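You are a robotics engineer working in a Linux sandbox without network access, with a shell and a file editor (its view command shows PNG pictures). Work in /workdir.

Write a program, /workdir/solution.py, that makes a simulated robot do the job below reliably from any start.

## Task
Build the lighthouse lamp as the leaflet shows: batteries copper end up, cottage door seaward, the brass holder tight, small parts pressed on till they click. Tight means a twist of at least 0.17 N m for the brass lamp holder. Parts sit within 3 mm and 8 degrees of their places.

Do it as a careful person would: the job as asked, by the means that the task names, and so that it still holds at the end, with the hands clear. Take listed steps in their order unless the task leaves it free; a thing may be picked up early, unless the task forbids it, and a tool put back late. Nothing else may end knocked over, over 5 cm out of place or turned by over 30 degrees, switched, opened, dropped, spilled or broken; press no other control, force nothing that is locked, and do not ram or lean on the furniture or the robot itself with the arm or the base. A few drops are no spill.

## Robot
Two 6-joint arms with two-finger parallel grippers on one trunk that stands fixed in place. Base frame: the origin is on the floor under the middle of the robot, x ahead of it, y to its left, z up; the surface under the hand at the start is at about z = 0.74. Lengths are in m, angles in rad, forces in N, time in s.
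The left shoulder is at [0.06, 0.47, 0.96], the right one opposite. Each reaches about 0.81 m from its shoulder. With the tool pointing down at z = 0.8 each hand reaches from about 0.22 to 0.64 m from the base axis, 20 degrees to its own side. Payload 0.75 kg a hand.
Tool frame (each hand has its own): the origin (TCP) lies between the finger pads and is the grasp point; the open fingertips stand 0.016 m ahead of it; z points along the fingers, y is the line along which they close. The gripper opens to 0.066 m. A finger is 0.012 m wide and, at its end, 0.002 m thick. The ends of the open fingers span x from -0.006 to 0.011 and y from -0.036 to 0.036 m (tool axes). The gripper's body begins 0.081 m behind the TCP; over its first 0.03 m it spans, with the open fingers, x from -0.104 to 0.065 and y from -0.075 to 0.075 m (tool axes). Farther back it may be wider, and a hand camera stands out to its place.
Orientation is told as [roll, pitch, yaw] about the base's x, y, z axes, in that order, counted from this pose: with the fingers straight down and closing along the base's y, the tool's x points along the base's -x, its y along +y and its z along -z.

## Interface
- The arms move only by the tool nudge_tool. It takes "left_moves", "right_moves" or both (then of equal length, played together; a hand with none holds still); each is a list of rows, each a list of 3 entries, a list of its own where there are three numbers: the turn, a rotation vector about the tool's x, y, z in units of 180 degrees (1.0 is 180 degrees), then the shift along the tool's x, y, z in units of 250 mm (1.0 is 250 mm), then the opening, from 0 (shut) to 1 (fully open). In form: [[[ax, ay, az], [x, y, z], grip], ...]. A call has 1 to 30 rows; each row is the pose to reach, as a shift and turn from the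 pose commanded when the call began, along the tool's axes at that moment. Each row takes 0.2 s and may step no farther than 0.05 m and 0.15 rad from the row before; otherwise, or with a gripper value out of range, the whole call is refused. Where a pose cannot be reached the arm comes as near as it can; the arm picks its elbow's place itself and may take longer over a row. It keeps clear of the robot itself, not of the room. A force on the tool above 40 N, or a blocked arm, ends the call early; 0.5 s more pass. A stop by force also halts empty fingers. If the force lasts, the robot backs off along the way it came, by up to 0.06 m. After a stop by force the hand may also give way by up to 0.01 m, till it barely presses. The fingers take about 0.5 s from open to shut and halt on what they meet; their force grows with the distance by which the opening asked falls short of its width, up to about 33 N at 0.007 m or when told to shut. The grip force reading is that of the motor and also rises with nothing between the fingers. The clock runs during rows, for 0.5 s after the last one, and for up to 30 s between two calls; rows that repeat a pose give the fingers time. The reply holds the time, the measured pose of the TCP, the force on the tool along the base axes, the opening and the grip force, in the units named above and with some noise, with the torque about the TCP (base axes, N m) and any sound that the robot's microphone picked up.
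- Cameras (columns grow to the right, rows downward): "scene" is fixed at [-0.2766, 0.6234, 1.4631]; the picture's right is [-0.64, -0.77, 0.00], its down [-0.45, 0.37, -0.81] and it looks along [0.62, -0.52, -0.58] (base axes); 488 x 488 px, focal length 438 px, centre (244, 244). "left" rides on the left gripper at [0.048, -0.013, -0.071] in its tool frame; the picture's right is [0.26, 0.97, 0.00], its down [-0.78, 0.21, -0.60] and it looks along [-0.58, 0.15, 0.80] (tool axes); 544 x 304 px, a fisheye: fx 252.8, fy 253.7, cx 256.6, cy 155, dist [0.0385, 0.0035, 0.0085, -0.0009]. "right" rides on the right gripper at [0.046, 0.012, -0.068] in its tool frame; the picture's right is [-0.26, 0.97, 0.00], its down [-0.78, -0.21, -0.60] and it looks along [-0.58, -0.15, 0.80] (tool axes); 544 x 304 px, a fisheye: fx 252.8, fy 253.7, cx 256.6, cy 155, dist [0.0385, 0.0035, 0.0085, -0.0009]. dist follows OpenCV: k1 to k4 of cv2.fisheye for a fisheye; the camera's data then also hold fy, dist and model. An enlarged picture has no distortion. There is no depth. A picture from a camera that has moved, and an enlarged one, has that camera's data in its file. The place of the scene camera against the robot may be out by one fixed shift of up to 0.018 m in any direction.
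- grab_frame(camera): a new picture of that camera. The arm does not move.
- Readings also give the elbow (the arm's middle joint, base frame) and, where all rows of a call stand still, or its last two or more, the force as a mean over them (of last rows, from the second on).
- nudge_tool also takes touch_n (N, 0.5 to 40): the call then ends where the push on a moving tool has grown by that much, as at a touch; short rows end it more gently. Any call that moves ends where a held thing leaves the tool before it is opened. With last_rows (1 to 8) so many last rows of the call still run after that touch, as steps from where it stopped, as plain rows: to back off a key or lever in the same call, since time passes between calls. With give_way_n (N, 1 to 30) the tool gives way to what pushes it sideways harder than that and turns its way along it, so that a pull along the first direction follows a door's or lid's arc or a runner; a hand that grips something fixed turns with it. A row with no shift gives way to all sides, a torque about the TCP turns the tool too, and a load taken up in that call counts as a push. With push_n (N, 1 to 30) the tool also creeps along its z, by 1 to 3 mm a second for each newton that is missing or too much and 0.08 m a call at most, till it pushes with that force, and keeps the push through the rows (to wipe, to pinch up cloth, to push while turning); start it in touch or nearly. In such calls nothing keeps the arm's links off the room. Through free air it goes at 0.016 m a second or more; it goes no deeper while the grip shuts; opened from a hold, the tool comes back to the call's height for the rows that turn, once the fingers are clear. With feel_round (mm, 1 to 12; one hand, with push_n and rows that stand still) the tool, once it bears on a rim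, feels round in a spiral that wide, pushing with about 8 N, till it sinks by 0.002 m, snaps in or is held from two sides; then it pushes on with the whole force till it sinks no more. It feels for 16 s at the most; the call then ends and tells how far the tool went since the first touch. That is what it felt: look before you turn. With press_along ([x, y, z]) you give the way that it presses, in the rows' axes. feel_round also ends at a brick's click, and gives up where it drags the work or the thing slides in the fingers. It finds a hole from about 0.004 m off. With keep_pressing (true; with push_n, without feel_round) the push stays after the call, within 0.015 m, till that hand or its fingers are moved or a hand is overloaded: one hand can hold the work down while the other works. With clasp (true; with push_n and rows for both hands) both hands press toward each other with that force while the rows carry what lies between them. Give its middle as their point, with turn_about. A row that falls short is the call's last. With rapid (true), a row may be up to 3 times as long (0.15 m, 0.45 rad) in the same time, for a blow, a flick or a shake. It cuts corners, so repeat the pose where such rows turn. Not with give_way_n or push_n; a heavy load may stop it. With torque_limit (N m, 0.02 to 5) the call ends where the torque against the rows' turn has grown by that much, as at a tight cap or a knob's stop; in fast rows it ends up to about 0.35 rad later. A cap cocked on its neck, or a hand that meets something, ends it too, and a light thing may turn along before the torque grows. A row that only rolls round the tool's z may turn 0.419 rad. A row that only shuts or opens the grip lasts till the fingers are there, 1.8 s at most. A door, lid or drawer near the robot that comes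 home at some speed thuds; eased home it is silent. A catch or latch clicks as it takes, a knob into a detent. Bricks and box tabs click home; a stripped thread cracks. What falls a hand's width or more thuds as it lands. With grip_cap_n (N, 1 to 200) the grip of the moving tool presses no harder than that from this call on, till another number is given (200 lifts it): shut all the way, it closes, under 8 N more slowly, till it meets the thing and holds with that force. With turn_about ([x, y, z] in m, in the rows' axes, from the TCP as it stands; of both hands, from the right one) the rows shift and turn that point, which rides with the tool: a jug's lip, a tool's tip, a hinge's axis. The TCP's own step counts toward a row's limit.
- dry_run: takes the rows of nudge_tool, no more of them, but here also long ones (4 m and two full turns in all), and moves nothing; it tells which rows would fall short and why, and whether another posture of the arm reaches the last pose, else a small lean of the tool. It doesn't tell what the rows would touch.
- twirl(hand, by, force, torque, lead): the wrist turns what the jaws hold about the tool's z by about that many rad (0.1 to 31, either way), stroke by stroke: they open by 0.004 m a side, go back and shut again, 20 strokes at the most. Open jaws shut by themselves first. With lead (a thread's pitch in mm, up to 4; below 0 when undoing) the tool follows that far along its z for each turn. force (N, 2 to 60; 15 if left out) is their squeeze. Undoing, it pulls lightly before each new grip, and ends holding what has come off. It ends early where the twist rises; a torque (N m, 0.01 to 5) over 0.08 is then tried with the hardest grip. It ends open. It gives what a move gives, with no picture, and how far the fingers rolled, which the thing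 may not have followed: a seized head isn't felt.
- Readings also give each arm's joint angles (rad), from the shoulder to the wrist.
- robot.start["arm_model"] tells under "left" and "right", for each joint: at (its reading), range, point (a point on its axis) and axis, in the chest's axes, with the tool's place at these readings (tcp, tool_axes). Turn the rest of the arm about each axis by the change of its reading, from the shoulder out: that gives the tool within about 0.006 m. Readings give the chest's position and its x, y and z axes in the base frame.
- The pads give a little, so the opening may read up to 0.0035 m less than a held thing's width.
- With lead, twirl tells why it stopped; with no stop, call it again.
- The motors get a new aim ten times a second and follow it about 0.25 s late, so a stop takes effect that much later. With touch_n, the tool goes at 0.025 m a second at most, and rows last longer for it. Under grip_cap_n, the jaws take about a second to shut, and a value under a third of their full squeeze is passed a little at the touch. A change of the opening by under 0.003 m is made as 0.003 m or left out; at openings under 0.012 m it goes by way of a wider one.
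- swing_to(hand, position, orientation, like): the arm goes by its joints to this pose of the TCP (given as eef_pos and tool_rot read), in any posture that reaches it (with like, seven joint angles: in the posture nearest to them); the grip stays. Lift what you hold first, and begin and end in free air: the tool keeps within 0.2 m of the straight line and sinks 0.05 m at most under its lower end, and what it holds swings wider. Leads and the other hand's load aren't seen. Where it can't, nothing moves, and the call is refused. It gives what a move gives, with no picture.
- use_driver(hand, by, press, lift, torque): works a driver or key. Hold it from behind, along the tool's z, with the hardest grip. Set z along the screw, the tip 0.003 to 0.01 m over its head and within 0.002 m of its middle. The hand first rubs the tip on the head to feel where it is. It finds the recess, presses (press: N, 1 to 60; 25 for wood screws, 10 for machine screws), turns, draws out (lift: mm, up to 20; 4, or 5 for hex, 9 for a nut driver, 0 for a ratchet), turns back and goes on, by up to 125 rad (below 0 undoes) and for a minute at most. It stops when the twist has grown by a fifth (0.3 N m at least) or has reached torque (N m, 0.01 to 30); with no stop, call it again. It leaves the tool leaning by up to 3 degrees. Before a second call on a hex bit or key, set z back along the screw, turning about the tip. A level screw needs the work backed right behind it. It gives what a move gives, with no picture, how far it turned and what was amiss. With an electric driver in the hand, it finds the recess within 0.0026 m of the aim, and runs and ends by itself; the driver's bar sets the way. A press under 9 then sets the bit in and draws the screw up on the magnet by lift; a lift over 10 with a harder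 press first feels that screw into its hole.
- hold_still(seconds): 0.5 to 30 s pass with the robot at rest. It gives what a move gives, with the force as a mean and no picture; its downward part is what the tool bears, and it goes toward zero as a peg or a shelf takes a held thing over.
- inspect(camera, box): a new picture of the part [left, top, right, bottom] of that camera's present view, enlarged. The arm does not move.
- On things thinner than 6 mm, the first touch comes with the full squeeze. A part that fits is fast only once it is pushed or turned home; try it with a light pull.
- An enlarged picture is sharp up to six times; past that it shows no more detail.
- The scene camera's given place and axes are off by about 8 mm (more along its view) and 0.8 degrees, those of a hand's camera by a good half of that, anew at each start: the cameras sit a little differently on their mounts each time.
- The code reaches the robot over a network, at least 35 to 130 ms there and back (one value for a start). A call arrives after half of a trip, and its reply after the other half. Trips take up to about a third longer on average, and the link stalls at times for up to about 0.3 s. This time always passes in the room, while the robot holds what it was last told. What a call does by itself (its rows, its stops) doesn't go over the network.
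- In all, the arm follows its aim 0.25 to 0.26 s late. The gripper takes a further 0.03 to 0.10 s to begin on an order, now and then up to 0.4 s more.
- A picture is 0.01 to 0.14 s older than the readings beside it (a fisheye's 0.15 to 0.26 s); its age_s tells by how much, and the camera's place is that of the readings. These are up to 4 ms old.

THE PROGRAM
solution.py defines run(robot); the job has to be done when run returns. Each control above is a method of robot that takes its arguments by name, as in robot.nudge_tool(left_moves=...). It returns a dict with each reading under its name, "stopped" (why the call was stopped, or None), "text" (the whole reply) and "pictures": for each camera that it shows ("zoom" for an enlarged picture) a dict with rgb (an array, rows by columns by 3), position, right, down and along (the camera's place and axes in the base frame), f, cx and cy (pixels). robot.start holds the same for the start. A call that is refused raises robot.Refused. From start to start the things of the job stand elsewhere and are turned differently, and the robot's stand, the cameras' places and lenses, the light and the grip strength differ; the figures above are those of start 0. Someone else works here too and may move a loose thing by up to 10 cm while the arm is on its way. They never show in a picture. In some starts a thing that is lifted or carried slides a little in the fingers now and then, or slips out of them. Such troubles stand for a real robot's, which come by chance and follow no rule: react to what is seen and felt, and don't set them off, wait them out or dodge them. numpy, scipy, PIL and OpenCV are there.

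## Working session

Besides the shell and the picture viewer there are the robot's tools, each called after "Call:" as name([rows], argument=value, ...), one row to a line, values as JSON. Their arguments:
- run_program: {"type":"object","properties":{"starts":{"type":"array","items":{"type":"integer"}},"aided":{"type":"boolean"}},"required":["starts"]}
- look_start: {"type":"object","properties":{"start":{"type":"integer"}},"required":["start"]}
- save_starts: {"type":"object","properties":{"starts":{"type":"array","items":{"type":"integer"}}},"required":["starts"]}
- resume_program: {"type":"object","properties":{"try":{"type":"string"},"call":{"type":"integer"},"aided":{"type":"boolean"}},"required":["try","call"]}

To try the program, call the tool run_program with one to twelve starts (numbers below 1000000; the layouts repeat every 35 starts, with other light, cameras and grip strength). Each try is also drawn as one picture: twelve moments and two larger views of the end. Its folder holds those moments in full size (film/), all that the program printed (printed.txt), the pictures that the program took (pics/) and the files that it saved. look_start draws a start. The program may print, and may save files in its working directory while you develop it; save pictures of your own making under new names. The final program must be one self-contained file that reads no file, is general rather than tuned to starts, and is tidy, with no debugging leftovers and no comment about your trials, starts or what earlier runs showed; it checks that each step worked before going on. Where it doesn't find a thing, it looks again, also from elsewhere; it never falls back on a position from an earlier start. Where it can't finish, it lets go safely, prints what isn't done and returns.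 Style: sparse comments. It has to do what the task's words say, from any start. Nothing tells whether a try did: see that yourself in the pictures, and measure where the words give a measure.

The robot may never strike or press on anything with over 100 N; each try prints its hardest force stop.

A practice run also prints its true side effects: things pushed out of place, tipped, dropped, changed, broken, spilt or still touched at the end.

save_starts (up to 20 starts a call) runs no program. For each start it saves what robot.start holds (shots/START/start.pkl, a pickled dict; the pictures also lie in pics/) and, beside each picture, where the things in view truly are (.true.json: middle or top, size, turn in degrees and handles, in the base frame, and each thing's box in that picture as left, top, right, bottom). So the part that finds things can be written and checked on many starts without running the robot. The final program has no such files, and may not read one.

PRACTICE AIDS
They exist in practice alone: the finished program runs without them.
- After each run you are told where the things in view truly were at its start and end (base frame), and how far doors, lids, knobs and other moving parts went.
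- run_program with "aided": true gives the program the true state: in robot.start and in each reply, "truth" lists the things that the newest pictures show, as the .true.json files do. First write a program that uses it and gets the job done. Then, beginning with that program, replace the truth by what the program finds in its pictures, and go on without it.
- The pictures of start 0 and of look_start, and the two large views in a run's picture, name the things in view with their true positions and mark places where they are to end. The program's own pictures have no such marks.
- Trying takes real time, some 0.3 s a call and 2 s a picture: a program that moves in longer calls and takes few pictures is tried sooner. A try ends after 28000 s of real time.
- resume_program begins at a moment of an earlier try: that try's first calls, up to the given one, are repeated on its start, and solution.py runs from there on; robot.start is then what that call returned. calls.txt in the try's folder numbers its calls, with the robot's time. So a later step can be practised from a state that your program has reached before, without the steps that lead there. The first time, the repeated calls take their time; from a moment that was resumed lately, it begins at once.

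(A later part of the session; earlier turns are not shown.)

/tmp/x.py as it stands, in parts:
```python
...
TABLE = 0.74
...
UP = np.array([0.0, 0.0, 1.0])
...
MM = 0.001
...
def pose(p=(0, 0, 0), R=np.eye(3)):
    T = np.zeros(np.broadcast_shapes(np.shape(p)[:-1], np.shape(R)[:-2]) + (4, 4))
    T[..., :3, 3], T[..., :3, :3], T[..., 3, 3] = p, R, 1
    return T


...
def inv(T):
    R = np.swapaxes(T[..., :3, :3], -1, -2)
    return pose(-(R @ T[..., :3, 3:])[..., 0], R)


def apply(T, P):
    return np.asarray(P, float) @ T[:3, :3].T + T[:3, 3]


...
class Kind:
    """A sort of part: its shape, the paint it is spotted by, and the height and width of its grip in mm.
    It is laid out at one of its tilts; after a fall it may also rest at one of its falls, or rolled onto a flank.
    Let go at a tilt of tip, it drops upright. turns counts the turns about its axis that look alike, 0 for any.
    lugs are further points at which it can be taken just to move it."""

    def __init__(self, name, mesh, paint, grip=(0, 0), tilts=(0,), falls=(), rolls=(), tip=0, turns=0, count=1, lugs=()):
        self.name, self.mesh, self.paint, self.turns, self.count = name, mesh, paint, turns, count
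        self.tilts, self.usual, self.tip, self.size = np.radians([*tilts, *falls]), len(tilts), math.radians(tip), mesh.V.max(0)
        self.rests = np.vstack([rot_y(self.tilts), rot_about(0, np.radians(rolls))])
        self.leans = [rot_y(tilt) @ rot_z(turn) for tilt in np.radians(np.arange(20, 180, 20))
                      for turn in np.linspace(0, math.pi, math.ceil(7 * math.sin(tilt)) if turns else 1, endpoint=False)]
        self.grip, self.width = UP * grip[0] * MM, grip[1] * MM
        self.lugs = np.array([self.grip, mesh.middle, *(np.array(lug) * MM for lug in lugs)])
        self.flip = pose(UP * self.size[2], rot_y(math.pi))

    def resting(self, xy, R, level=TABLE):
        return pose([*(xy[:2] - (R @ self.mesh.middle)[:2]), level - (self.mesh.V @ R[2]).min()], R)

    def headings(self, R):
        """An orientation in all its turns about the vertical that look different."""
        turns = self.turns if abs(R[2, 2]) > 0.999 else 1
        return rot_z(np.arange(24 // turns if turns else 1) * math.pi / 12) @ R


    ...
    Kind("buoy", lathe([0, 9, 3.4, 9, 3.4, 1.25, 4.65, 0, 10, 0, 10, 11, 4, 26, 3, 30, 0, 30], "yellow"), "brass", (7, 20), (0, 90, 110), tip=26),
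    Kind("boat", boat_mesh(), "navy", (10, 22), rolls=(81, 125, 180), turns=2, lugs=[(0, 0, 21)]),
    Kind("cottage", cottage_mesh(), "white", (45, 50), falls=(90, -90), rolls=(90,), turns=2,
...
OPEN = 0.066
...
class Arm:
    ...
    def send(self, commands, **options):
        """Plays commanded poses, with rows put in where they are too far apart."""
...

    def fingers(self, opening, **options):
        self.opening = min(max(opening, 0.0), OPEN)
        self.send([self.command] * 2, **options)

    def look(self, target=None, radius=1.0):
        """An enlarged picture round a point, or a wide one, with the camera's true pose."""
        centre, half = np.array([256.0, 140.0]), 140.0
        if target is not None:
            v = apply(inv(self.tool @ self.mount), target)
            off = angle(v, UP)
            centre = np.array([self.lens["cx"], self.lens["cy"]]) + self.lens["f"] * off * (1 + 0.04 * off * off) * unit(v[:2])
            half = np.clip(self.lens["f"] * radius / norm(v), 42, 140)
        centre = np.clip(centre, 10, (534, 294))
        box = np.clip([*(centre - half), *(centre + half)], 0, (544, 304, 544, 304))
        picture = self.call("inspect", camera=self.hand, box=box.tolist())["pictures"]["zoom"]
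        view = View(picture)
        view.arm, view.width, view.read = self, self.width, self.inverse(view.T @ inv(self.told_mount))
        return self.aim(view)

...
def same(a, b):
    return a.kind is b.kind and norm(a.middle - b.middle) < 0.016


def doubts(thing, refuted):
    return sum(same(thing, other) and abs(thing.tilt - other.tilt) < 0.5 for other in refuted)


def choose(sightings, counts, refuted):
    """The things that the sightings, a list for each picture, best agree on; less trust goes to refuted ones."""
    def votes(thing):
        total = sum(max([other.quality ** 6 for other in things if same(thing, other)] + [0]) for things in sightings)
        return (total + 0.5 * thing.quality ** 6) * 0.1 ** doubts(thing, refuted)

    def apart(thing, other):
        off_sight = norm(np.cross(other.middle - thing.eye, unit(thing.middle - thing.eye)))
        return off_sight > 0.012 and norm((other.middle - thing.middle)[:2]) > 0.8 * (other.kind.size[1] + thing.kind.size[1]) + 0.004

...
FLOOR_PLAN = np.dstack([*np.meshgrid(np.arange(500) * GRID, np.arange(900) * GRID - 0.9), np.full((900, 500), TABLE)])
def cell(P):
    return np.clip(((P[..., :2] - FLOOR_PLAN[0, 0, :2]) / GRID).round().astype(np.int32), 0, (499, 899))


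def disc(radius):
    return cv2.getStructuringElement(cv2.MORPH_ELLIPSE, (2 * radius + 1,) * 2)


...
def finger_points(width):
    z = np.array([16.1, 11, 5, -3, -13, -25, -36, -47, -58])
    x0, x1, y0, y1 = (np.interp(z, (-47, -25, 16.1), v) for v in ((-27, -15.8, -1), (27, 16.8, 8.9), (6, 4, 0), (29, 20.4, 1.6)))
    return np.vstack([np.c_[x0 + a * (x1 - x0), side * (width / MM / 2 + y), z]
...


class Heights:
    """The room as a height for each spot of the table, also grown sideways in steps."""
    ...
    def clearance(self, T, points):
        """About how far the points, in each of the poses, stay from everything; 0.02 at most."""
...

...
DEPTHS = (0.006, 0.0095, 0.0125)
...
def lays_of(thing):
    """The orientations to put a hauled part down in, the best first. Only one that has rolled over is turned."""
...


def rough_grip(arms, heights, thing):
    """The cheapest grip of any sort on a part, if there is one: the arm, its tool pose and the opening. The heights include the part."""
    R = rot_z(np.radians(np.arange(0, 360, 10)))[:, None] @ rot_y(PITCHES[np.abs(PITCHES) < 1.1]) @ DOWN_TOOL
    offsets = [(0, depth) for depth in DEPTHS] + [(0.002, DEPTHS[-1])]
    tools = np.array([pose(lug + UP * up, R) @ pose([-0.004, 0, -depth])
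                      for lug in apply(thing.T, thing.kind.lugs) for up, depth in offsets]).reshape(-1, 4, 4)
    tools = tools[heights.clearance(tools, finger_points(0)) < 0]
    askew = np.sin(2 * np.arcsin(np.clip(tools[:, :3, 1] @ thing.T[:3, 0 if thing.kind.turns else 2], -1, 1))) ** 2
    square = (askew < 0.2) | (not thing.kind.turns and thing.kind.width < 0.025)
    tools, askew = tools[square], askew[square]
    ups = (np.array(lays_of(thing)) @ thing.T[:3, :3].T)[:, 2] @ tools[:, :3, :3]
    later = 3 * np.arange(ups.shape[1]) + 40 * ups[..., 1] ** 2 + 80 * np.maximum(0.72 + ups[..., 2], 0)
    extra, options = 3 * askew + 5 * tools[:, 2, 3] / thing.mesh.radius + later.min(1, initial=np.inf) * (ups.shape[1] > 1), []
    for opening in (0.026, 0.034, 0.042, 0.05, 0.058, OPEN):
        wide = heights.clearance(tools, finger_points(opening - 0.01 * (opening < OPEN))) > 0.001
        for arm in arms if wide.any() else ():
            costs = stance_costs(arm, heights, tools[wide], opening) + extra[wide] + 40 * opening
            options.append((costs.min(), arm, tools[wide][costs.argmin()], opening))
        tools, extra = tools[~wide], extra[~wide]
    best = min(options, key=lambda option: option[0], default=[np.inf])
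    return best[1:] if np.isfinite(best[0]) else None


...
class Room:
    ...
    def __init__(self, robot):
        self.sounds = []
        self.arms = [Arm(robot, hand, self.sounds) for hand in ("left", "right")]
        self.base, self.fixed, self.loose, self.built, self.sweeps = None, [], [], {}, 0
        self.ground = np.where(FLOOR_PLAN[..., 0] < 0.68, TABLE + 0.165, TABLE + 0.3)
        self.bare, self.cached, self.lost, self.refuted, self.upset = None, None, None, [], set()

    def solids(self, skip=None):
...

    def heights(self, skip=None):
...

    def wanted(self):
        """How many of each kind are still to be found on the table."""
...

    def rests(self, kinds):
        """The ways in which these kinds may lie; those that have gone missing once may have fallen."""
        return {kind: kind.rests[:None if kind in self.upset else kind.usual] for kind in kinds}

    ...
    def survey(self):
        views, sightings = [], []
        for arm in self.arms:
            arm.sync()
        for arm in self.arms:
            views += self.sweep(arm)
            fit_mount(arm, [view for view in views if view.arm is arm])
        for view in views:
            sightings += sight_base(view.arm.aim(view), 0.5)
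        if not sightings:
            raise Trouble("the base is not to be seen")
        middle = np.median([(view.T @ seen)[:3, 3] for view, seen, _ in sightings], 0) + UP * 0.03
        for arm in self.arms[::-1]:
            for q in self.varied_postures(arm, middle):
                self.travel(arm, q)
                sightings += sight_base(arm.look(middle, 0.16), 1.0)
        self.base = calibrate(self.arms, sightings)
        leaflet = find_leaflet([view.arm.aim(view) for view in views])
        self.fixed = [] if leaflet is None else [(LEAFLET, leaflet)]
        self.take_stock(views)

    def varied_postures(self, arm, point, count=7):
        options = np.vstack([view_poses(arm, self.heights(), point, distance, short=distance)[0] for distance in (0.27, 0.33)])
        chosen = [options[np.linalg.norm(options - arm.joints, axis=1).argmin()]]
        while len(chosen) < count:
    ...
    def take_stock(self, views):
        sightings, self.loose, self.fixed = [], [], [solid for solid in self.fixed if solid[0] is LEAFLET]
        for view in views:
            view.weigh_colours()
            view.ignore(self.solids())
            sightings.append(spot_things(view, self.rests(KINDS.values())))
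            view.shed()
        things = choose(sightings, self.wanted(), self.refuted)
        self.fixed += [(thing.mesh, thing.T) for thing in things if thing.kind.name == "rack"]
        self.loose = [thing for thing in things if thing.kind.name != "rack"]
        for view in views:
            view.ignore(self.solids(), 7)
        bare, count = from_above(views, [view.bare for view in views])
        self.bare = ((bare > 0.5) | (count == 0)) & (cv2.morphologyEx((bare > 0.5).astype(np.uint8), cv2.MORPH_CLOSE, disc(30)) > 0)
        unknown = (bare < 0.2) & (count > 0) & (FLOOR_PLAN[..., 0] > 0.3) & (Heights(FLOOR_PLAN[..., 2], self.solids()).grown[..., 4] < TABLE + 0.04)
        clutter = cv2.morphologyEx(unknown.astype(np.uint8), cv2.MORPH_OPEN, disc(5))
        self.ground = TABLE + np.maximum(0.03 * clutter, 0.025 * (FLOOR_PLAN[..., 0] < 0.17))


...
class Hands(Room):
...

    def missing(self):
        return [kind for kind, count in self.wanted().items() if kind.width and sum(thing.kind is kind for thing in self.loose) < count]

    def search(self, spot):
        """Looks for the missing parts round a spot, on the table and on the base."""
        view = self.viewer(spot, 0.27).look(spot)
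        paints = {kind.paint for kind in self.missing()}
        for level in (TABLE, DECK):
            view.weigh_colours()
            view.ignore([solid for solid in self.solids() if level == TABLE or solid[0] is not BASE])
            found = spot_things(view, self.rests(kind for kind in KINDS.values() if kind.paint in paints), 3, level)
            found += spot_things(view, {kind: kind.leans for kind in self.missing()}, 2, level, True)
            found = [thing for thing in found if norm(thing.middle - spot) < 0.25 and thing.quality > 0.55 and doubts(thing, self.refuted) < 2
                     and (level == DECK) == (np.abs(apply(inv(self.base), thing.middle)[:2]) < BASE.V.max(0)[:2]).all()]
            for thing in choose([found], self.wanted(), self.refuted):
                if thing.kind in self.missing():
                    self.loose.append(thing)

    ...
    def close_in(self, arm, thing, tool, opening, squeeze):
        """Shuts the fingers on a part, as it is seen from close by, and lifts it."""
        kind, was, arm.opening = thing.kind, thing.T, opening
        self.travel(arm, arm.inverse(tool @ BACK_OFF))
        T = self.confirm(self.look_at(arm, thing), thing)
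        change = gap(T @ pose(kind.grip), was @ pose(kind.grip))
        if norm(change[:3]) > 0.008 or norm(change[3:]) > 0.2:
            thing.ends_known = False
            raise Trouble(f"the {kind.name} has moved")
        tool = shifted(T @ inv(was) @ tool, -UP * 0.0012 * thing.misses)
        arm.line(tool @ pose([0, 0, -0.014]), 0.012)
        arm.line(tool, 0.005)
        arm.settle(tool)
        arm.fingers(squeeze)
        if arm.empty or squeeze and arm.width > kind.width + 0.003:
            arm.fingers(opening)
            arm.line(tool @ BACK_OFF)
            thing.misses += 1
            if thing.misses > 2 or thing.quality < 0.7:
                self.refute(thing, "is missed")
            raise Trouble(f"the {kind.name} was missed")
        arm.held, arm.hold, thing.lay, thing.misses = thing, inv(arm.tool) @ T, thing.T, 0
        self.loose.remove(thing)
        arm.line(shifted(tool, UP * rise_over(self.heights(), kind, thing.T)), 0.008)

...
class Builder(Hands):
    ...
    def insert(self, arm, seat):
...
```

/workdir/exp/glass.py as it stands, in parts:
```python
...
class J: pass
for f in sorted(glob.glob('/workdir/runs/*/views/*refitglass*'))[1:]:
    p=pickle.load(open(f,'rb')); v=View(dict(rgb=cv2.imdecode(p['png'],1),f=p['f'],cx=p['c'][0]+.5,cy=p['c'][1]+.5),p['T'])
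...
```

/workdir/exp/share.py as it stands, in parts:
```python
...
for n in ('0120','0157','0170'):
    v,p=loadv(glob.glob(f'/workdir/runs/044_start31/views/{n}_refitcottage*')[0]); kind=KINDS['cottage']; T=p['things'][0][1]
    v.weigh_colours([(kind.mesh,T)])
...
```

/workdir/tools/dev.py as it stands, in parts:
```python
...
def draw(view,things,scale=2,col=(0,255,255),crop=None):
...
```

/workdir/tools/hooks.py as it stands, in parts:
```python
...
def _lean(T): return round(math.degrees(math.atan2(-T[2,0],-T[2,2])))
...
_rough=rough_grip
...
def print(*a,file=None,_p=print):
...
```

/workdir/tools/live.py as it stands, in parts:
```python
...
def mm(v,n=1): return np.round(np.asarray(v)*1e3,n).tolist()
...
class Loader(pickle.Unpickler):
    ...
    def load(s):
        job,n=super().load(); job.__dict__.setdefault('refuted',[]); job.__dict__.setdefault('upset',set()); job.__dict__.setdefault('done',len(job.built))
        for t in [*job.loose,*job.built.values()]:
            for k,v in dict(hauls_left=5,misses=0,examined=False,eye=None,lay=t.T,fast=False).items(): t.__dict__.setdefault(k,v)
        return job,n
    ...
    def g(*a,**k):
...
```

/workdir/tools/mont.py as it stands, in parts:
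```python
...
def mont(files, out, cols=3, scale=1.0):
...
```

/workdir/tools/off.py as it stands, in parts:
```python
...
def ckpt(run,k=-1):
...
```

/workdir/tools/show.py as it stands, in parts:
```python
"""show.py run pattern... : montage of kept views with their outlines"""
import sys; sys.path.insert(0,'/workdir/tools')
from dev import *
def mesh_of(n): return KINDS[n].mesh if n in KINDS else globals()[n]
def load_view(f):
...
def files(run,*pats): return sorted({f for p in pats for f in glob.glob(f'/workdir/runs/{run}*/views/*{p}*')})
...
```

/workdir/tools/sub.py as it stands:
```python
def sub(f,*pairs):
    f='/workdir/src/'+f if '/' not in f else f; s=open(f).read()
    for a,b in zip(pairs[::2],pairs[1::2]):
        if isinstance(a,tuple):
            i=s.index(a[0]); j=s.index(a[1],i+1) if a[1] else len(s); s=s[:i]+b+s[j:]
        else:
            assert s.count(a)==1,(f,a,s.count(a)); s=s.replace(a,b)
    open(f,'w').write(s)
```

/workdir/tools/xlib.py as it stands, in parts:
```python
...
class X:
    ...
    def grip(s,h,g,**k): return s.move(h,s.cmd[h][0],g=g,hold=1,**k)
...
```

```bash
cd /workdir && grep -E "boat|thud" runs/045_start29/log.txt | grep -v TROUBLE | cut -c1-200 | head -40; python3 tools/show.py 045_start29 refitboat
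```

```text
98 FOUND 19 chimney:1.00 dome:0.98 cottage:0.97 buoy:1.00 roof:0.96 ring 55:0.94 ring 43:0.91 holder:0.94 ring 47:0.92 ring 51:0.93 ring 59:0.91 boat:0.96 battery:0.85 battery:0.87 gallery:0.87 batter
99 HAUL boat [219.0, 20.0, 751.0] 1 ('left', 'lean', -23, 'closing', array([ 0.99,  0.16, -0.02]), 'at', [-0.0, 2.0, 4.0], 0.066) 1.1s
102   refit boat 0.86 [-0.5, -0.2, 1.5] [-0.2, 0.2, -0.3] up [0.01 0.   1.  ]
105    REPLY nudge_tool None heard: thud
106    REPLY nudge_tool None heard: thud
107 PRINT Setback: the boat was missed.
109 HAUL boat [218.0, 20.0, 751.0] 1 ('right', 'lean', -30, 'closing', array([ 1.  , -0.01, -0.01]), 'at', [-0.0, 2.0, 7.0], 0.066) 1.0s
112 PRINT Setback: the boat is not where it was.
190   SOUGHT [('boat', [746.0, -503.0, 751.0], 81, np.float64(0.68))] missing []
211   HOME True -0.3 ['thud', 'thud']
214   SEATED battery 0.96 [0.3, 0.1, -0.3] [0.8, -0.8, -0.0] ['thud', 'thud']
350 PRINT Setback: the boat is not where it was.
358   SOUGHT [('boat', [708.0, -529.0, 751.0], 179, np.float64(0.7))] missing []
360 PRINT Setback: the boat is not where it was.
434   SOUGHT [('boat', [504.0, -718.0, 751.0], 81, np.float64(0.52))] missing []
436 PRINT Setback: the boat is not where it was.
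510   SOUGHT [('boat', [757.0, -502.0, 751.0], 179, np.float64(0.5))] missing []
512 PRINT Setback: the boat is not where it was.
586   SOUGHT [('boat', [731.0, -507.0, 750.0], 180, np.float64(0.73))] missing []
588 PRINT Setback: the boat is not where it was.
594   SOUGHT [('boat', [791.0, -527.0, 750.0], 179, np.float64(0.61))] missing []
596 PRINT Setback: the boat is not where it was.
602   SOUGHT [('boat', [701.0, -535.0, 752.0], 125, np.float64(0.6))] missing []
604 PRINT Setback: the boat is not where it was.
612   SOUGHT [('boat', [700.0, -548.0, 751.0], 178, np.float64(0.56))] missing []
614 PRINT Setback: the boat is not where it was.
622   SOUGHT [('boat', [707.0, -529.0, 750.0], 180, np.float64(0.58))] missing []
624   refit boat 0.55 [-6.1, 5.5, 9.5] [-0.2, 0.5, 4.2] up [-0.   -0.01 -1.  ]
624 PLAN boat [701.0, -524.0, 760.0] 180 NONE 0.0s
624 HAUL boat [701.0, -524.0, 760.0] 180 ('right', 'lean', 53, 'closing', array([ 1.  ,  0.08, -0.  ]), 'at', [-0.0, 3.0, 21.0], 0.066) 0.3s
626 PRINT Setback: the boat is not where it was.
634   SOUGHT [('boat', [706.0, -575.0, 758.0], 166, np.float64(0.56))] missing []
636   refit boat 0.57 [2.4, -0.0, -4.4] [0.0, 0.2, 0.3] up [ 0.1   0.22 -0.97]
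636 PLAN boat [708.0, -575.0, 752.0] 166 NONE 0.0s
636 HAUL boat [708.0, -575.0, 752.0] 166 None 0.3s
652 PLAN boat [708.0, -575.0, 752.0] 166 NONE 0.0s
652 HAUL boat [708.0, -575.0, 752.0] 166 None 0.4s
652 PRINT Setback: the boat cannot be brought to its place.
658   SOUGHT [('boat', [713.0, -514.0, 757.0], 170, np.float64(0.59))] missing []
660   refit boat 0.55 [2.2, -0.5, -3.8] [-0.9, 0.2, -0.2] up [-0.02  0.16 -0.99]
```

View /workdir/v/g.png

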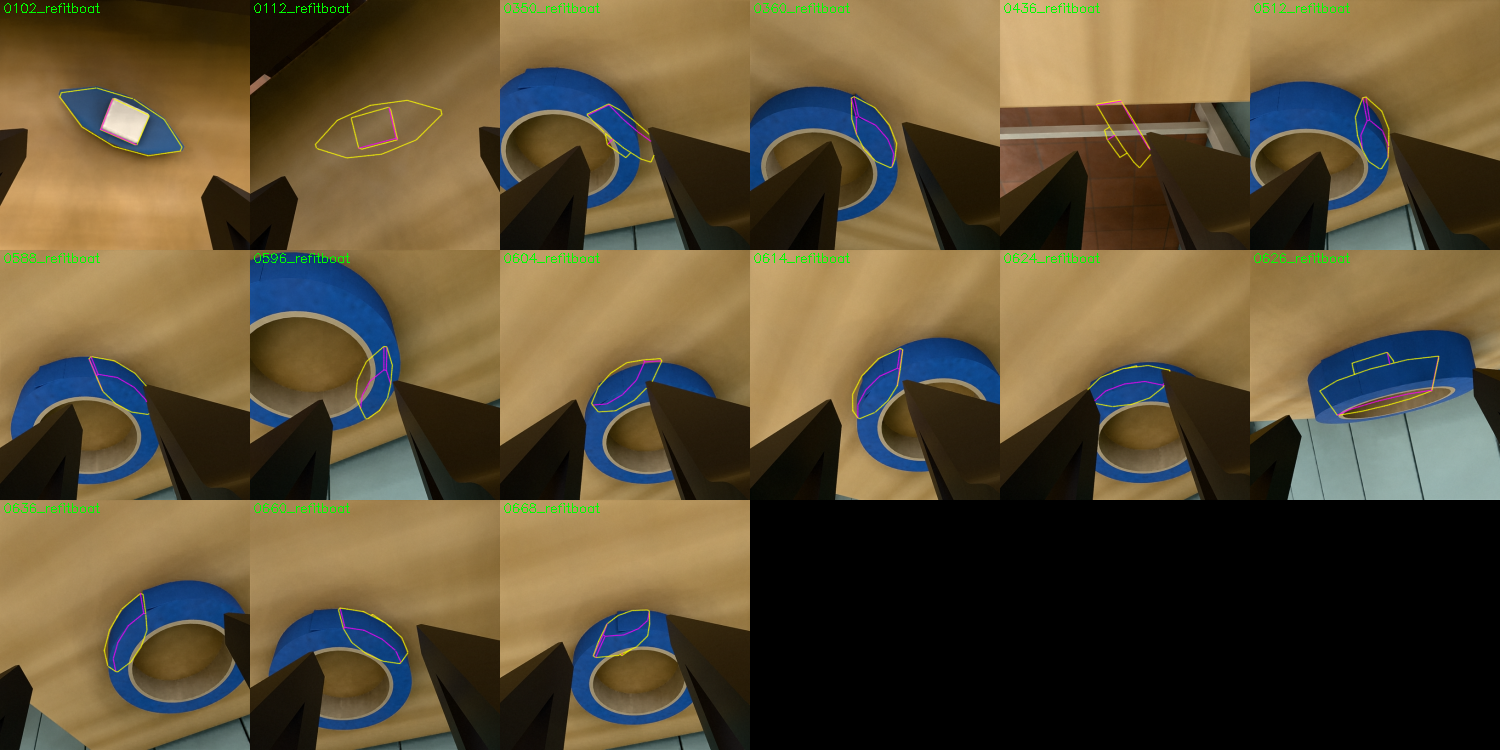

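```bash
cd /workdir && ls runs/045_start29/film; python3 - <<'E'
import cv2,glob,numpy as np
fs=sorted(glob.glob('/workdir/runs/045_start29/film/*'))
a=cv2.imread(fs[-1]); b=cv2.imread(fs[-2]); m=cv2.imread('/workdir/runs/045_start29/map.png'); print(a.shape,b.shape,m.shape)
h=560
ims=[cv2.resize(i,None,fx=h/i.shape[0],fy=h/i.shape[0],interpolation=cv2.INTER_AREA) for i in (a,b)]
cv2.imwrite('/workdir/v/g.png',np.hstack(ims))
E
```

```text
00_0s.png
01_37s.png
02_76s.png
03_124s.png
04_209s.png
05_297s.png
06_440s.png
07_609s.png
08_841s.png
09_988s.png
10_1166s.png
11_1301s.png
(400, 640, 3) (400, 640, 3) (500, 900, 3)
```

View /workdir/v/g.png

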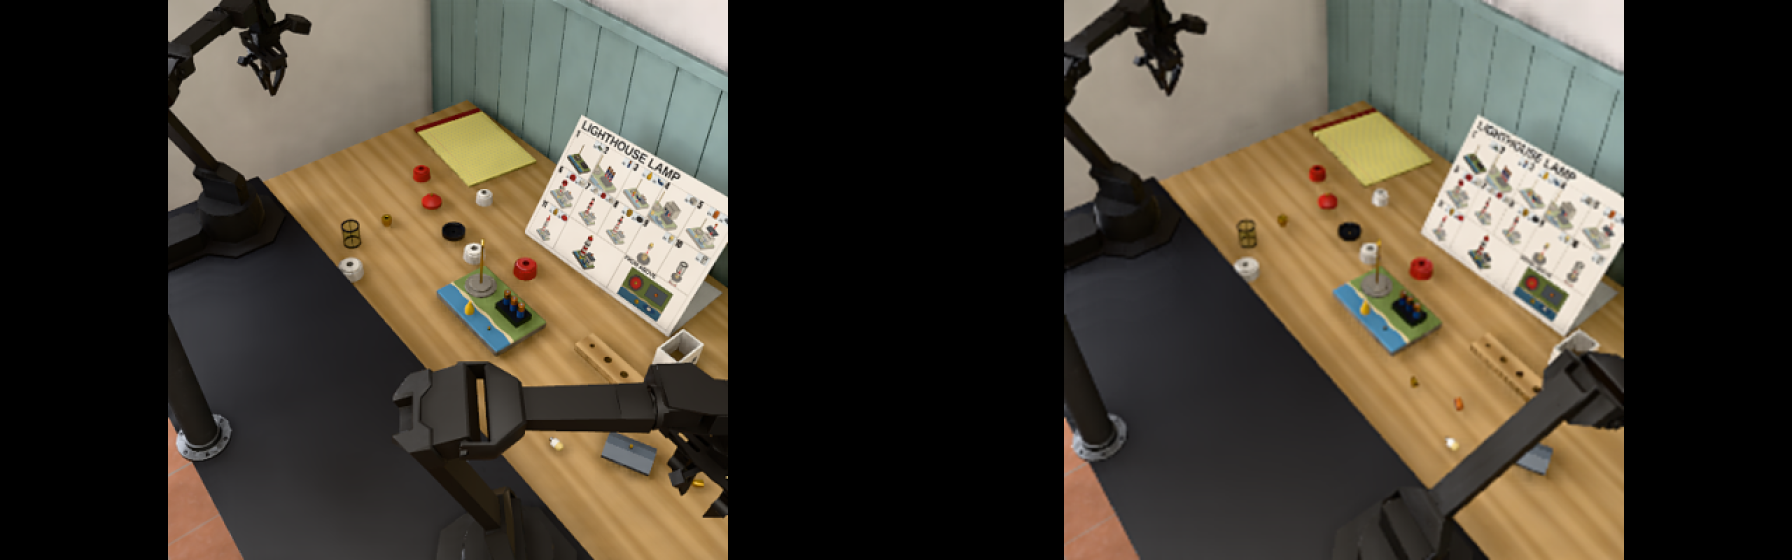

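```bash
cd /workdir && for s in 27 28 30 33; do grep -E "(HAUL|refit|UNLOAD|PRINT).*buoy" runs/045_start$s/log.txt | cut -c1-170 | head -9; echo; done; grep -E "ENTER|PLAN" runs/045_start28/log.txt | awk '/PLAN/{p=$3" "$4} /ENTER/{ if($4=="False") print p, $0}' | cut -c1-150; awk '$1>=396 && $1<=412' runs/045_start34/log.txt | grep -v "line z" | cut -c1-170;  awk '$1>=464 && $1<=480' runs/045_start28/log.txt | grep -v "line z" | cut -c1-170
```

```text
180   refit buoy 0.96 [-4.6, -0.4, 3.8] [18.7, -9.1, 17.8] up [-0.94  0.05 -0.35]
180 PRINT Setback: the buoy has moved.
186   refit buoy 0.95 [0.1, -0.2, 1.2] [-2.0, 0.2, 0.2] up [-0.95  0.   -0.31]
200   refit buoy 0.98 [-0.2, -6.1, -0.0] [-0.0, -0.2, 0.0] up [ 0. -0.  1.]
203   refit buoy 0.96 [0.2, 0.0, 0.4] [0.0, 0.4, -0.0] up [-0.  0.  1.]

100 HAUL buoy [524.0, 8.0, 748.0] 110 ('right', 'lean', -30, 'closing', array([-0.  ,  1.  ,  0.01]), 'at', [4.0, 0.0, 14.0], 0.042) 0.5s
104   refit buoy 0.98 [-0.9, -0.1, 0.6] [0.3, -0.2, -0.8] up [-0.94 -0.01 -0.35]
112 PRINT Setback: the buoy was missed.
114 HAUL buoy [523.0, 8.0, 748.0] 110 ('right', 'lean', -30, 'closing', array([-0.,  1., -0.]), 'at', [4.0, 0.0, 14.0], 0.042) 0.5s
116   refit buoy 1.0 [17.7, -39.5, -0.1] [9.1, -0.2, -24.2] up [-0.93 -0.16 -0.34]
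116 PRINT Setback: the buoy has moved.
118 HAUL buoy [541.0, -25.0, 748.0] 110 ('right', 'lean', -30, 'closing', array([ 0.29,  0.27, -0.92]), 'at', [3.0, -1.0, 16.0], 0.05) 0.6s
121   refit buoy 0.94 [0.3, -0.4, 0.3] [-0.1, -0.4, 0.0] up [-0.92 -0.16 -0.35]
128   UNLOAD buoy w 31.1

99 HAUL buoy [570.0, -27.0, 748.0] 110 ('right', 'lean', -30, 'closing', array([ 0.15, -0.91, -0.4 ]), 'at', [2.0, -1.0, 10.0], 0.042) 2.1s
103   refit buoy 0.97 [0.2, -0.8, 0.3] [-0.2, 0.1, 0.5] up [-0.94  0.   -0.35]
110   UNLOAD buoy w 18.6
117   refit buoy 0.96 [2.8, -2.5, 0.2] [6.1, -5.6, -21.8] up [-0.93 -0.14 -0.35]
214   refit buoy 0.91 [0.5, 0.2, -0.1] [0.2, 0.1, -0.1] up [-0.94 -0.   -0.34]
227   refit buoy 0.97 [4.0, -6.3, -0.0] [0.0, -0.2, -0.0] up [0. 0. 1.]
229   refit buoy 0.99 [0.0, -0.1, 0.6] [0.2, 0.4, 0.0] up [-0.  0.  1.]

99 HAUL buoy [608.0, -69.0, 750.0] 90 ('right', 'lean', 30, 'closing', array([-0. , -0.1, -1. ]), 'at', [6.0, 3.0, 15.0], 0.05) 0.4s
103   refit buoy 0.97 [-1.0, -5.0, 3.2] [18.5, 8.5, 14.7] up [-0.94  0.04 -0.34]
103 PRINT Setback: the buoy has moved.
105 HAUL buoy [610.0, -71.0, 748.0] 110 ('right', 'lean', -30, 'closing', array([-0.33,  0.19,  0.92]), 'at', [3.0, 2.0, 16.0], 0.05) 1.0s
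107   refit buoy 0.97 [0.5, 0.8, 0.2] [0.1, 0.0, 0.1] up [-0.94  0.04 -0.34]
112   UNLOAD buoy w 31.1
119   refit buoy 0.97 [2.3, 2.3, 0.5] [-1.1, 1.5, 5.1] up [-0.93  0.08 -0.35]
237   refit buoy 0.98 [0.2, -0.4, 0.4] [-0.0, -0.1, -0.1] up [-0.94 -0.   -0.35]
251   refit buoy 0.98 [0.1, -0.7, 0.7] [-0.5, -0.3, 0.0] up [-0.94  0.   -0.33]

battery [507.0, 181   ENTER 0 False [1.0, -1.5, 15.4] [-0.6, -0.1, -0.0] [-1.0, 1.0, 9.0]
cottage [352.0, 348   ENTER 0 False [0.6, 1.2, 15.1] [0.3, -0.6, 0.3] [-1.0, -2.0, 1.0]
396     press 4 z 74.3 err [1.3, 0.5, -0.1] [-0.1, -0.1, 0.2] [4.0, -2.0, 9.0] w 50.5
397     press 8 z 74.2 err [1.3, 0.5, -0.0] [-0.3, -0.1, 0.2] [4.0, -3.0, 11.0] w 50.5
398     press 12 z 74.2 err [1.2, 0.5, -0.1] [-0.0, -0.3, 0.1] [4.0, -4.0, 15.0] w 50.5
399     press 1 z 74.2 err [-0.0, -0.1, 0.1] [0.0, -0.1, 0.0] [0.0, -1.0, 4.0] w 50.5
400   hold 0.95 553 w 50.5 [0.7, -0.1, -0.1] [-0.0, -5.4, -0.3] at [2.4, 1.3, 9.5] lean 37
400   HOME True 1.9 []
403   SEATED ring 55 0.93 [0.1, 1.0, 2.0] [-5.4, -0.2, -0.0] []
403   TROUBLE in advance : the ring 55 is not seen in its place
403 PRINT Setback: the ring 55 is not seen in its place.
405   base 0.71 307 [-0.0, -0.2, -0.6] [0.1, -0.1, -0.0]
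407   SEATED ring 55 0.97 [-0.2, 1.7, 2.5] [-5.3, -0.2, -0.0] []
409   SEATED ring 55 0.94 [-0.1, 2.2, 2.2] [-5.4, -0.2, -0.0] []
409 PLAN ring 55 [478.0, 59.0, 806.0] 5 left lean 43 halt None 0.2s
411   refit ring 55 0.94 [-0.1, -0.1, -0.1] [0.0, -0.0, 0.0] up [-0.09 -0.02  1.  ]
464   hold 0.98 568 w 55.9 [0.1, -0.0, 0.0] [-0.4, -0.2, -0.1] at [3.4, 0.4, 9.4] lean 40
464   HOME True -0.2 []
467   SEATED ring 59 0.98 [-0.7, 0.3, -0.2] [-0.0, 0.1, 0.0] []
468 CHECKPOINT 9 ring 59 t 941.5
468 PLAN ring 55 [449.0, 321.0, 754.0] 0 left lean 37 halt None 0.3s
470   TROUBLE in confirm : the ring 55 is not where it was
470   TROUBLE in advance : the ring 55 is not where it was
470 PRINT Setback: the ring 55 is not where it was.
472   base 0.85 421 [0.1, -0.5, 0.6] [0.1, -0.1, -0.1]
474   SEATED ring 59 0.89 [-0.2, 0.7, 0.5] [0.0, -0.1, 0.0] []
476   SOUGHT [('ring 55', [358.0, 327.0, 754.0], 0, np.float64(0.91))] missing []
478   refit ring 55 0.96 [-0.4, 0.6, 0.3] [0.3, -0.2, 0.0] up [-0. -0.  1.]
478 PLAN ring 55 [357.0, 327.0, 754.0] 0 left lean 38 halt None 0.3s
480   refit ring 55 0.98 [-0.1, -0.4, -0.2] [-0.0, -0.0, 0.0] up [-0. -0.  1.]
```

```bash
cd /workdir && python3 - <<'E'
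import sys; sys.path.insert(0,'/workdir/tools')
from show import *
def near(run,pat,lo,hi): return [f for f in files(run,pat) if lo<=int(f.split('/')[-1][:4])<=hi]
fs=near('045_start5','refitcottage',370,384)[:3]+near('045_start5','refitroof',540,640)+near('045_start6','refitglass',320,335)+near('045_start6','refitcottage',670,690)+near('045_start6','refitcottage',1030,1125)+near('045_start6','refitbatt',1155,1175)
ims=[]
for f in fs[:12]:
    v=load_view(f); im=draw(v,[(mesh_of(n),T) for n,T in v.things],1); k=375/max(im.shape); im=cv2.resize(im,None,fx=k,fy=k,interpolation=cv2.INTER_AREA)
    cv2.putText(im,f.split('/')[3][-1:]+' '+v.name,(3,12),0,.42,(0,255,0),1); ims.append(im)
mont(ims,'/workdir/v/g.png',4)
E
```

```text
(no output)
```

View /workdir/v/g.png

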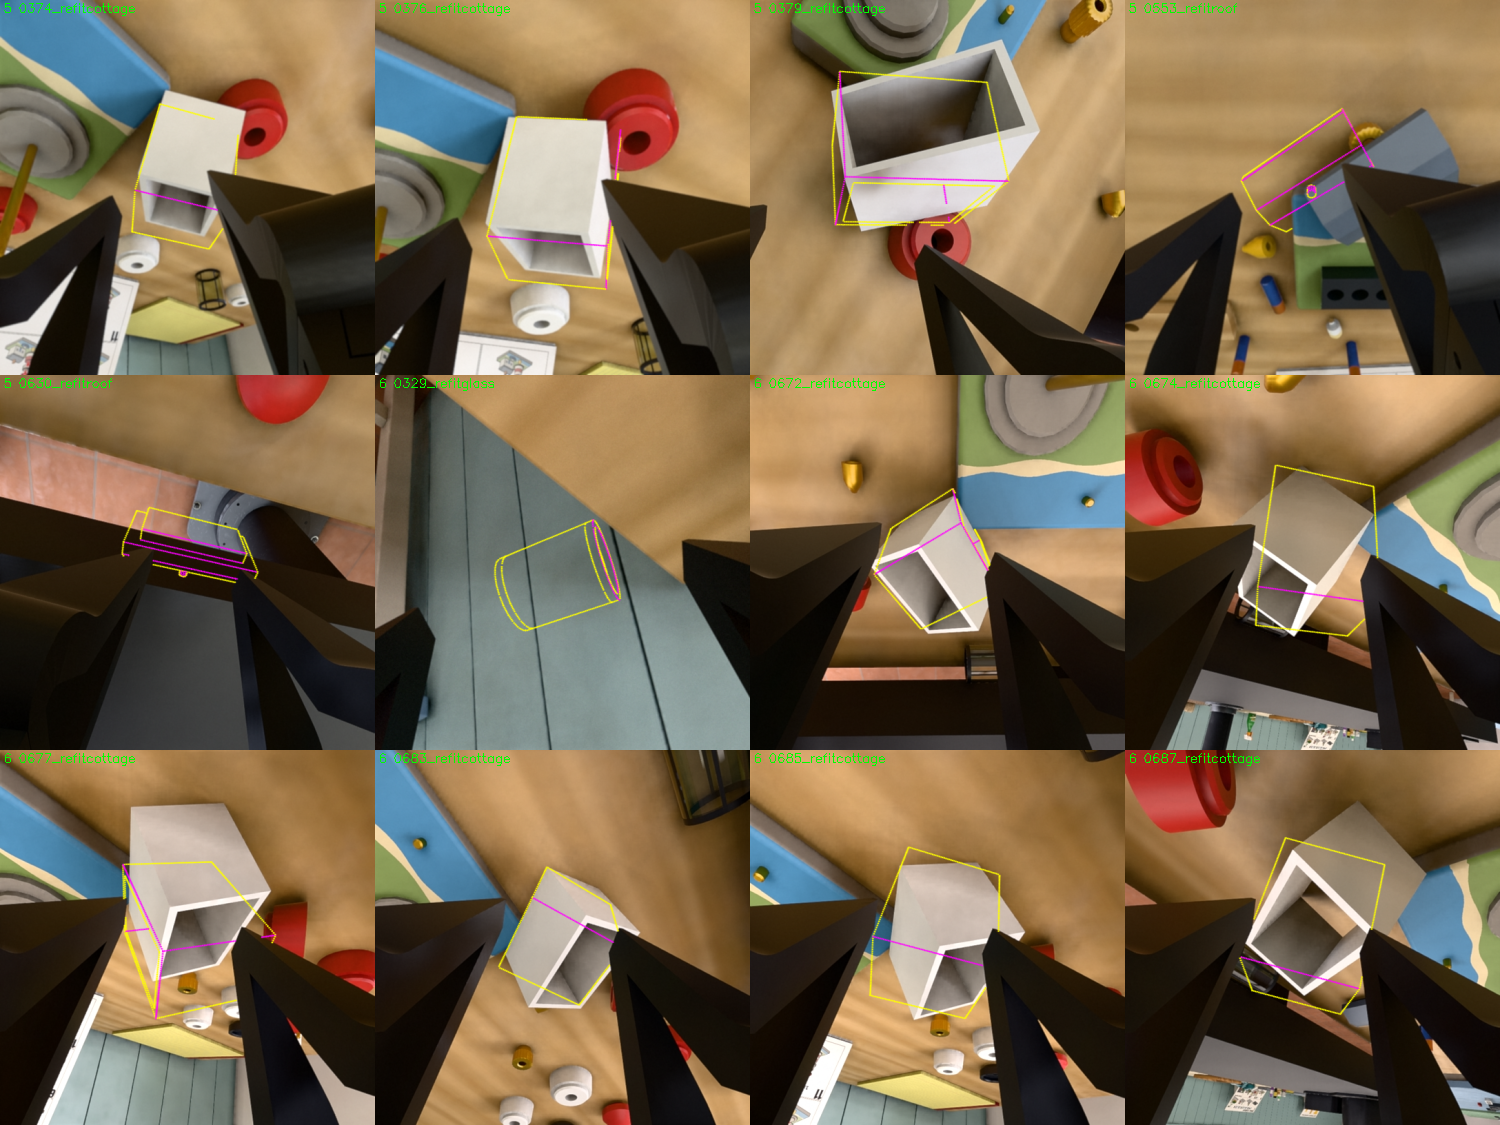

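```bash
cd /workdir && python3 - <<'E'
import sys; sys.path.insert(0,'tools')
from sub import sub
sub('c_parts.py',
'lugs are further points at which it can be taken just to move it."""','lugs are further points at which it can be taken just to move it, with the fingers no more than span apart."""',
"count=1, lugs=()):","count=1, lugs=(), span=66):",
"self.grip, self.width = UP * grip[0] * MM, grip[1] * MM","self.grip, self.width, self.span = UP * grip[0] * MM, grip[1] * MM, span * MM",
"lugs=[(0, 0, 21)])","lugs=[(0, 0, 20), (0, 0, 21)], span=50)")
sub('h_plan.py',
("    offsets = [(0, depth)","        wide = "),
'''    kind, grips = thing.kind, [(k, *offset) for k in range(len(thing.kind.lugs)) for offset in [(0, d) for d in DEPTHS] + [(0.002, DEPTHS[-1])]]
    tools = np.vstack([pose(apply(thing.T, kind.lugs[k]) + UP * up, R) @ pose([-0.004, 0, -depth]) for k, up, depth in grips]).reshape(-1, 4, 4)
    lug, up, depth = np.repeat(grips, len(tools) // len(grips), 0).T
    along = (tools[:, :3, 1] @ thing.T[:3, 0 if kind.turns else 2]) ** 2
    askew = 4 * along * (1 - along)
    ups = (np.array(lays_of(thing)) @ thing.T[:3, :3].T)[:, 2] @ tools[:, :3, :3]
    later = (3 * np.arange(ups.shape[1]) + 40 * ups[..., 1] ** 2 + 80 * np.maximum(0.72 + ups[..., 2], 0)).min(1) * (ups.shape[1] > 1)
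    extra = 3 * askew + (lug > 0) * (1 - along) + 100 * tools[:, 2, 3] + 3 * (up + depth) / kind.mesh.radius + later
    keep = ((askew < 0.2) | (not kind.turns and kind.width < 0.025)) & (heights.clearance(tools, finger_points(0)) < 0)
    tools, extra, options = tools[keep], extra[keep], []
    for opening in np.arange(0.026, kind.span + MM, 0.008):
''',
"finger_points(opening - 0.01 * (opening < OPEN))","finger_points(opening - 0.01 * (opening < OPEN - MM))",
"tools[wide][costs.argmin()], opening))","tools[wide][costs.argmin()], min(opening, OPEN)))")
sub('e_arm.py',
("    def fingers(self","    def look("),
'''    def fingers(self, opening, force=200):
        self.opening = min(max(opening, 0.0), OPEN)
        self.send([self.command] * 2, grip_cap_n=force)

''')
sub('j_hands.py',
"        arm.fingers(squeeze)\n","        arm.fingers(squeeze, 200 if squeeze else max(8.0, 300 * kind.mesh.radius))\n",
"thing.quality > 0.55 and doubts(thing, self.refuted) < 2","thing.quality > 0.55 + 0.2 * self.doubts(thing)",
"choose([found], self.wanted(), self.refuted)","choose([found], self.wanted(), self.doubts)",
("    def missing(self)","    def search("),"")
sub('f_see.py',
("def doubts(","    def votes"),'''def choose(sightings, counts, doubts):
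    """The things that the sightings, a list for each picture, best agree on; less trust goes to doubtful ones."""
''',
"doubts(thing, refuted)\n","doubts(thing)\n")
sub('i_survey.py',
"choose(sightings, self.wanted(), self.refuted)","choose(sightings, self.wanted(), self.doubts)",
"    def rests(self, kinds):",
'''    def missing(self):
        return [kind for kind, count in self.wanted().items() if kind.width and sum(thing.kind is kind for thing in self.loose) < count]

    def doubts(self, thing):
        """How often a sighting like this one has come to nothing, and once more if it lies off the free table."""
        return sum(same(thing, other) and abs(thing.tilt - other.tilt) < 0.5 for other in self.refuted) + int(self.foreign[tuple(cell(thing.middle)[::-1])])

    def rests(self, kinds):''',
"        self.bare, self.cached,","        self.foreign = np.zeros(self.ground.shape, bool)\n        self.bare, self.cached,",
"        self.take_stock(views)\n","""        self.take_stock(views)
        if not self.missing():
            free = self.bare | (Heights(FLOOR_PLAN[..., 2], self.solids()[len(self.fixed):]).grown[..., 4] > TABLE + MM)
            self.foreign = cv2.morphologyEx(free.astype(np.uint8), cv2.MORPH_OPEN, disc(20)) == 0
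""")
sub('/workdir/tools/live.py',"job.__dict__.setdefault('refuted',[]);","job.__dict__.setdefault('refuted',[]); job.__dict__.setdefault('foreign',np.zeros((900,500),bool));")
E
grep -n "fingers(" src/*.py | grep -v "def "| cut -c1-140; python3 tools/build.py /tmp/x.py; python3 exp/why_buoy2.py; cat > exp/haul1.py <<'E'
import sys; sys.path.insert(0,'/workdir/tools')
from off import *
for run,name in [a.split(':') for a in sys.argv[1:]]:
    job=ckpt(run,0)
    th=[t for t in job.loose if t.kind.name==name][0]; t=time.time()
    r=live._rough(job.arms,job.heights(),th)
    print(run,name,r and (r[0].hand,'lean',live._lean(r[1]),'closing',(r[1][:3,1]@th.T[:3,:3]).round(2),'at',mm(apply(inv(th.T)@r[1],[.004,0,.0161]),0),'tip z',mm(apply(r[1],finger_points(r[2]))[:,2].min()-TABLE),r[2]),round(time.time()-t,1))
ims=[]
for run in ('045_start29','045_start6'):
    job=ckpt(run,0); free = job.bare | (Heights(FLOOR_PLAN[..., 2], job.solids()[len(job.fixed):]).grown[..., 4] > TABLE + MM)
    job.bare=cv2.morphologyEx(free.astype(np.uint8), cv2.MORPH_OPEN, disc(20)) > 0
    im=np.dstack([np.clip((job.heights().map-TABLE)*3000,0,255)]*2+[job.bare*120]).astype(np.uint8).transpose(1,0,2)[::-1,::-1]; ims.append(im)
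cv2.imwrite('/workdir/v/g.png',cv2.resize(np.hstack(ims),None,fx=.7,fy=.7))
E
python3 exp/haul1.py 045_start29:boat 044_start29:boat 045_start28:buoy 045_start31:cottage 045_start29:bulb
```

```text
src/j_hands.py:113:        arm.fingers(squeeze, 200 if squeeze else max(8.0, 300 * kind.mesh.radius))
src/j_hands.py:115:            arm.fingers(opening)
src/j_hands.py:207:        arm.fingers(slack(thing.kind) if arm.opening else arm.width + 0.014)
src/j_hands.py:229:                arm.fingers(max(arm.opening, arm.width + 0.008))
src/k_job.py:238:        arm.fingers(opening)
src/k_job.py:293:            arm.fingers(0)
src/k_job.py:296:            arm.fingers(slack(thing.kind))
1980 lines, longest 157
27 0 ('right', 'lean', 30, 'closing', array([ 0.34, -0.12, -0.93]), 'at', [3.0, 2.0, 16.0], 'tip z', 2.4, np.float64(0.05000000000000001))
27 3 ('right', 'lean', -38, 'closing', array([-0.14,  0.92,  0.37]), 'at', [6.0, 2.0, 5.0], 'tip z', 2.5, np.float64(0.04200000000000001))
30 0 ('right', 'lean', 30, 'closing', array([-0.2 ,  0.82,  0.54]), 'at', [4.0, -2.0, 11.0], 'tip z', 2.6, np.float64(0.04200000000000001))
30 3 ('right', 'lean', 30, 'closing', array([-0.25,  0.7 ,  0.67]), 'at', [5.0, -2.0, 11.0], 'tip z', 2.6, np.float64(0.04200000000000001))
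33 0 ('right', 'lean', 30, 'closing', array([ 0.34, -0.07, -0.94]), 'at', [3.0, 2.0, 16.0], 'tip z', 2.4, np.float64(0.05000000000000001))
33 3 ('right', 'lean', 30, 'closing', array([ 0.34, -0.07, -0.94]), 'at', [3.0, 2.0, 16.0], 'tip z', 2.4, np.float64(0.05000000000000001))
045_start29 boat ('left', 'lean', -23, 'closing', array([ 1.  , -0.02, -0.02]), 'at', [0.0, 1.0, 20.0], 'tip z', 18.2, np.float64(0.034)) 0.4
044_start29 boat ('left', 'lean', -23, 'closing', array([ 1.  , -0.02, -0.02]), 'at', [0.0, 1.0, 20.0], 'tip z', 18.1, np.float64(0.034)) 0.4
045_start28 buoy ('right', 'lean', -30, 'closing', array([ 0.06,  0.99, -0.15]), 'at', [6.0, -1.0, 6.0], 'tip z', 2.5, np.float64(0.04200000000000001)) 0.4
045_start31 cottage ('left', 'lean', 45, 'closing', array([-0.18, -0.98, -0.01]), 'at', [-44.0, 1.0, 47.0], 'tip z', 44.0, 0.066) 0.9
045_start29 bulb ('right', 'lean', 38, 'closing', array([-0.  , -0.13,  0.99]), 'at', [3.0, -2.0, 17.0], 'tip z', 2.2, np.float64(0.05000000000000001)) 0.4
```

View /workdir/v/g.png

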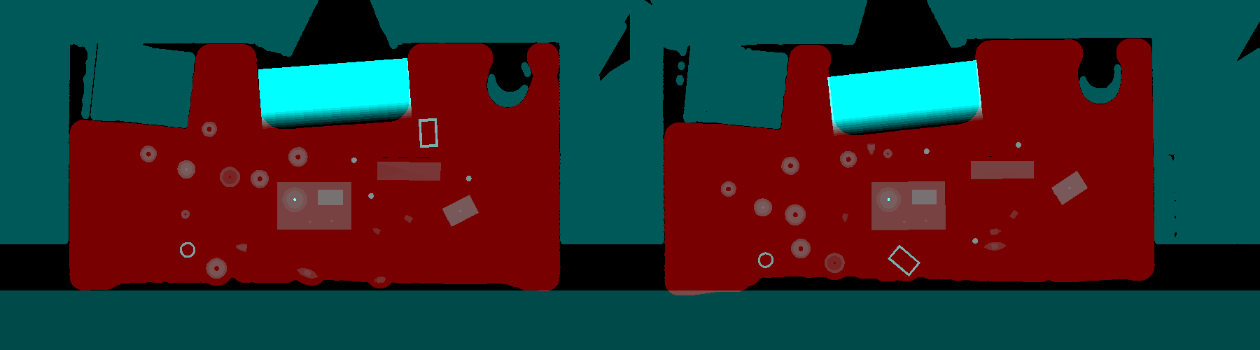

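```bash
cd /workdir && python3 - <<'E'
import sys; sys.path.insert(0,'tools')
from sub import sub
sub('h_plan.py',
("    keep = ((askew < 0.2)","    for opening in"),
'''    overlap = -heights.clearance(tools, finger_points(0))
    keep = (overlap > 0) & ((askew < 0.2) | (not kind.turns and kind.width < 0.025))
    tools, extra, options = tools[keep], extra[keep] + 0.01 / overlap[keep], []
''',
"    for opening in np.arange(0.026, kind.span + MM, 0.008):\n","    for opening in [width * MM for width in range(26, kind.span + 1, 8)]:\n",
"(opening < OPEN - MM)","(opening < OPEN)","min(opening, OPEN)))","opening))")
sub('c_parts.py',"grip[1] * MM, span * MM","grip[1] * MM, span")
E
python3 -c "print(66*0.001<0.066, 66*0.001)"; python3 exp/haul1.py 045_start29:boat 044_start29:boat 045_start28:buoy 045_start31:cottage 045_start29:bulb 045_start30:buoy 045_start33:buoy "045_start33:ring 55"; echo > tools/dropstarts.txt; python3 tools/build.py /tmp/x.py
```

```text
False 0.066
045_start29 boat ('left', 'lean', -15, 'closing', array([ 0.99,  0.16, -0.02]), 'at', [-0.0, 1.0, 18.0], 'tip z', 16.6, 0.034) 0.5
044_start29 boat ('left', 'lean', -15, 'closing', array([ 0.99,  0.16, -0.02]), 'at', [-0.0, 1.0, 18.0], 'tip z', 16.6, 0.034) 0.4
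045_start28 buoy ('right', 'lean', -30, 'closing', array([ 0.06,  0.99, -0.15]), 'at', [6.0, -1.0, 6.0], 'tip z', 2.5, 0.042) 0.5
045_start31 cottage ('left', 'lean', 45, 'closing', array([-0.18, -0.98, -0.01]), 'at', [-44.0, 1.0, 47.0], 'tip z', 44.0, 0.066) 1.0
045_start29 bulb ('right', 'lean', 38, 'closing', array([-0.  , -0.13,  0.99]), 'at', [3.0, -2.0, 17.0], 'tip z', 2.2, 0.05) 0.5
045_start30 buoy ('right', 'lean', 30, 'closing', array([-0.2 ,  0.82,  0.54]), 'at', [4.0, -2.0, 12.0], 'tip z', 2.6, 0.042) 0.4
045_start33 buoy ('right', 'lean', 30, 'closing', array([-0. , -0.1, -1. ]), 'at', [6.0, 3.0, 15.0], 'tip z', 1.9, 0.05) 0.4
045_start33 ring 55 ('left', 'lean', -7, 'closing', array([0.47, 0.88, 0.  ]), 'at', [-1.0, 1.0, 3.0], 'tip z', 2.4, 0.066) 0.9
1981 lines, longest 157
```

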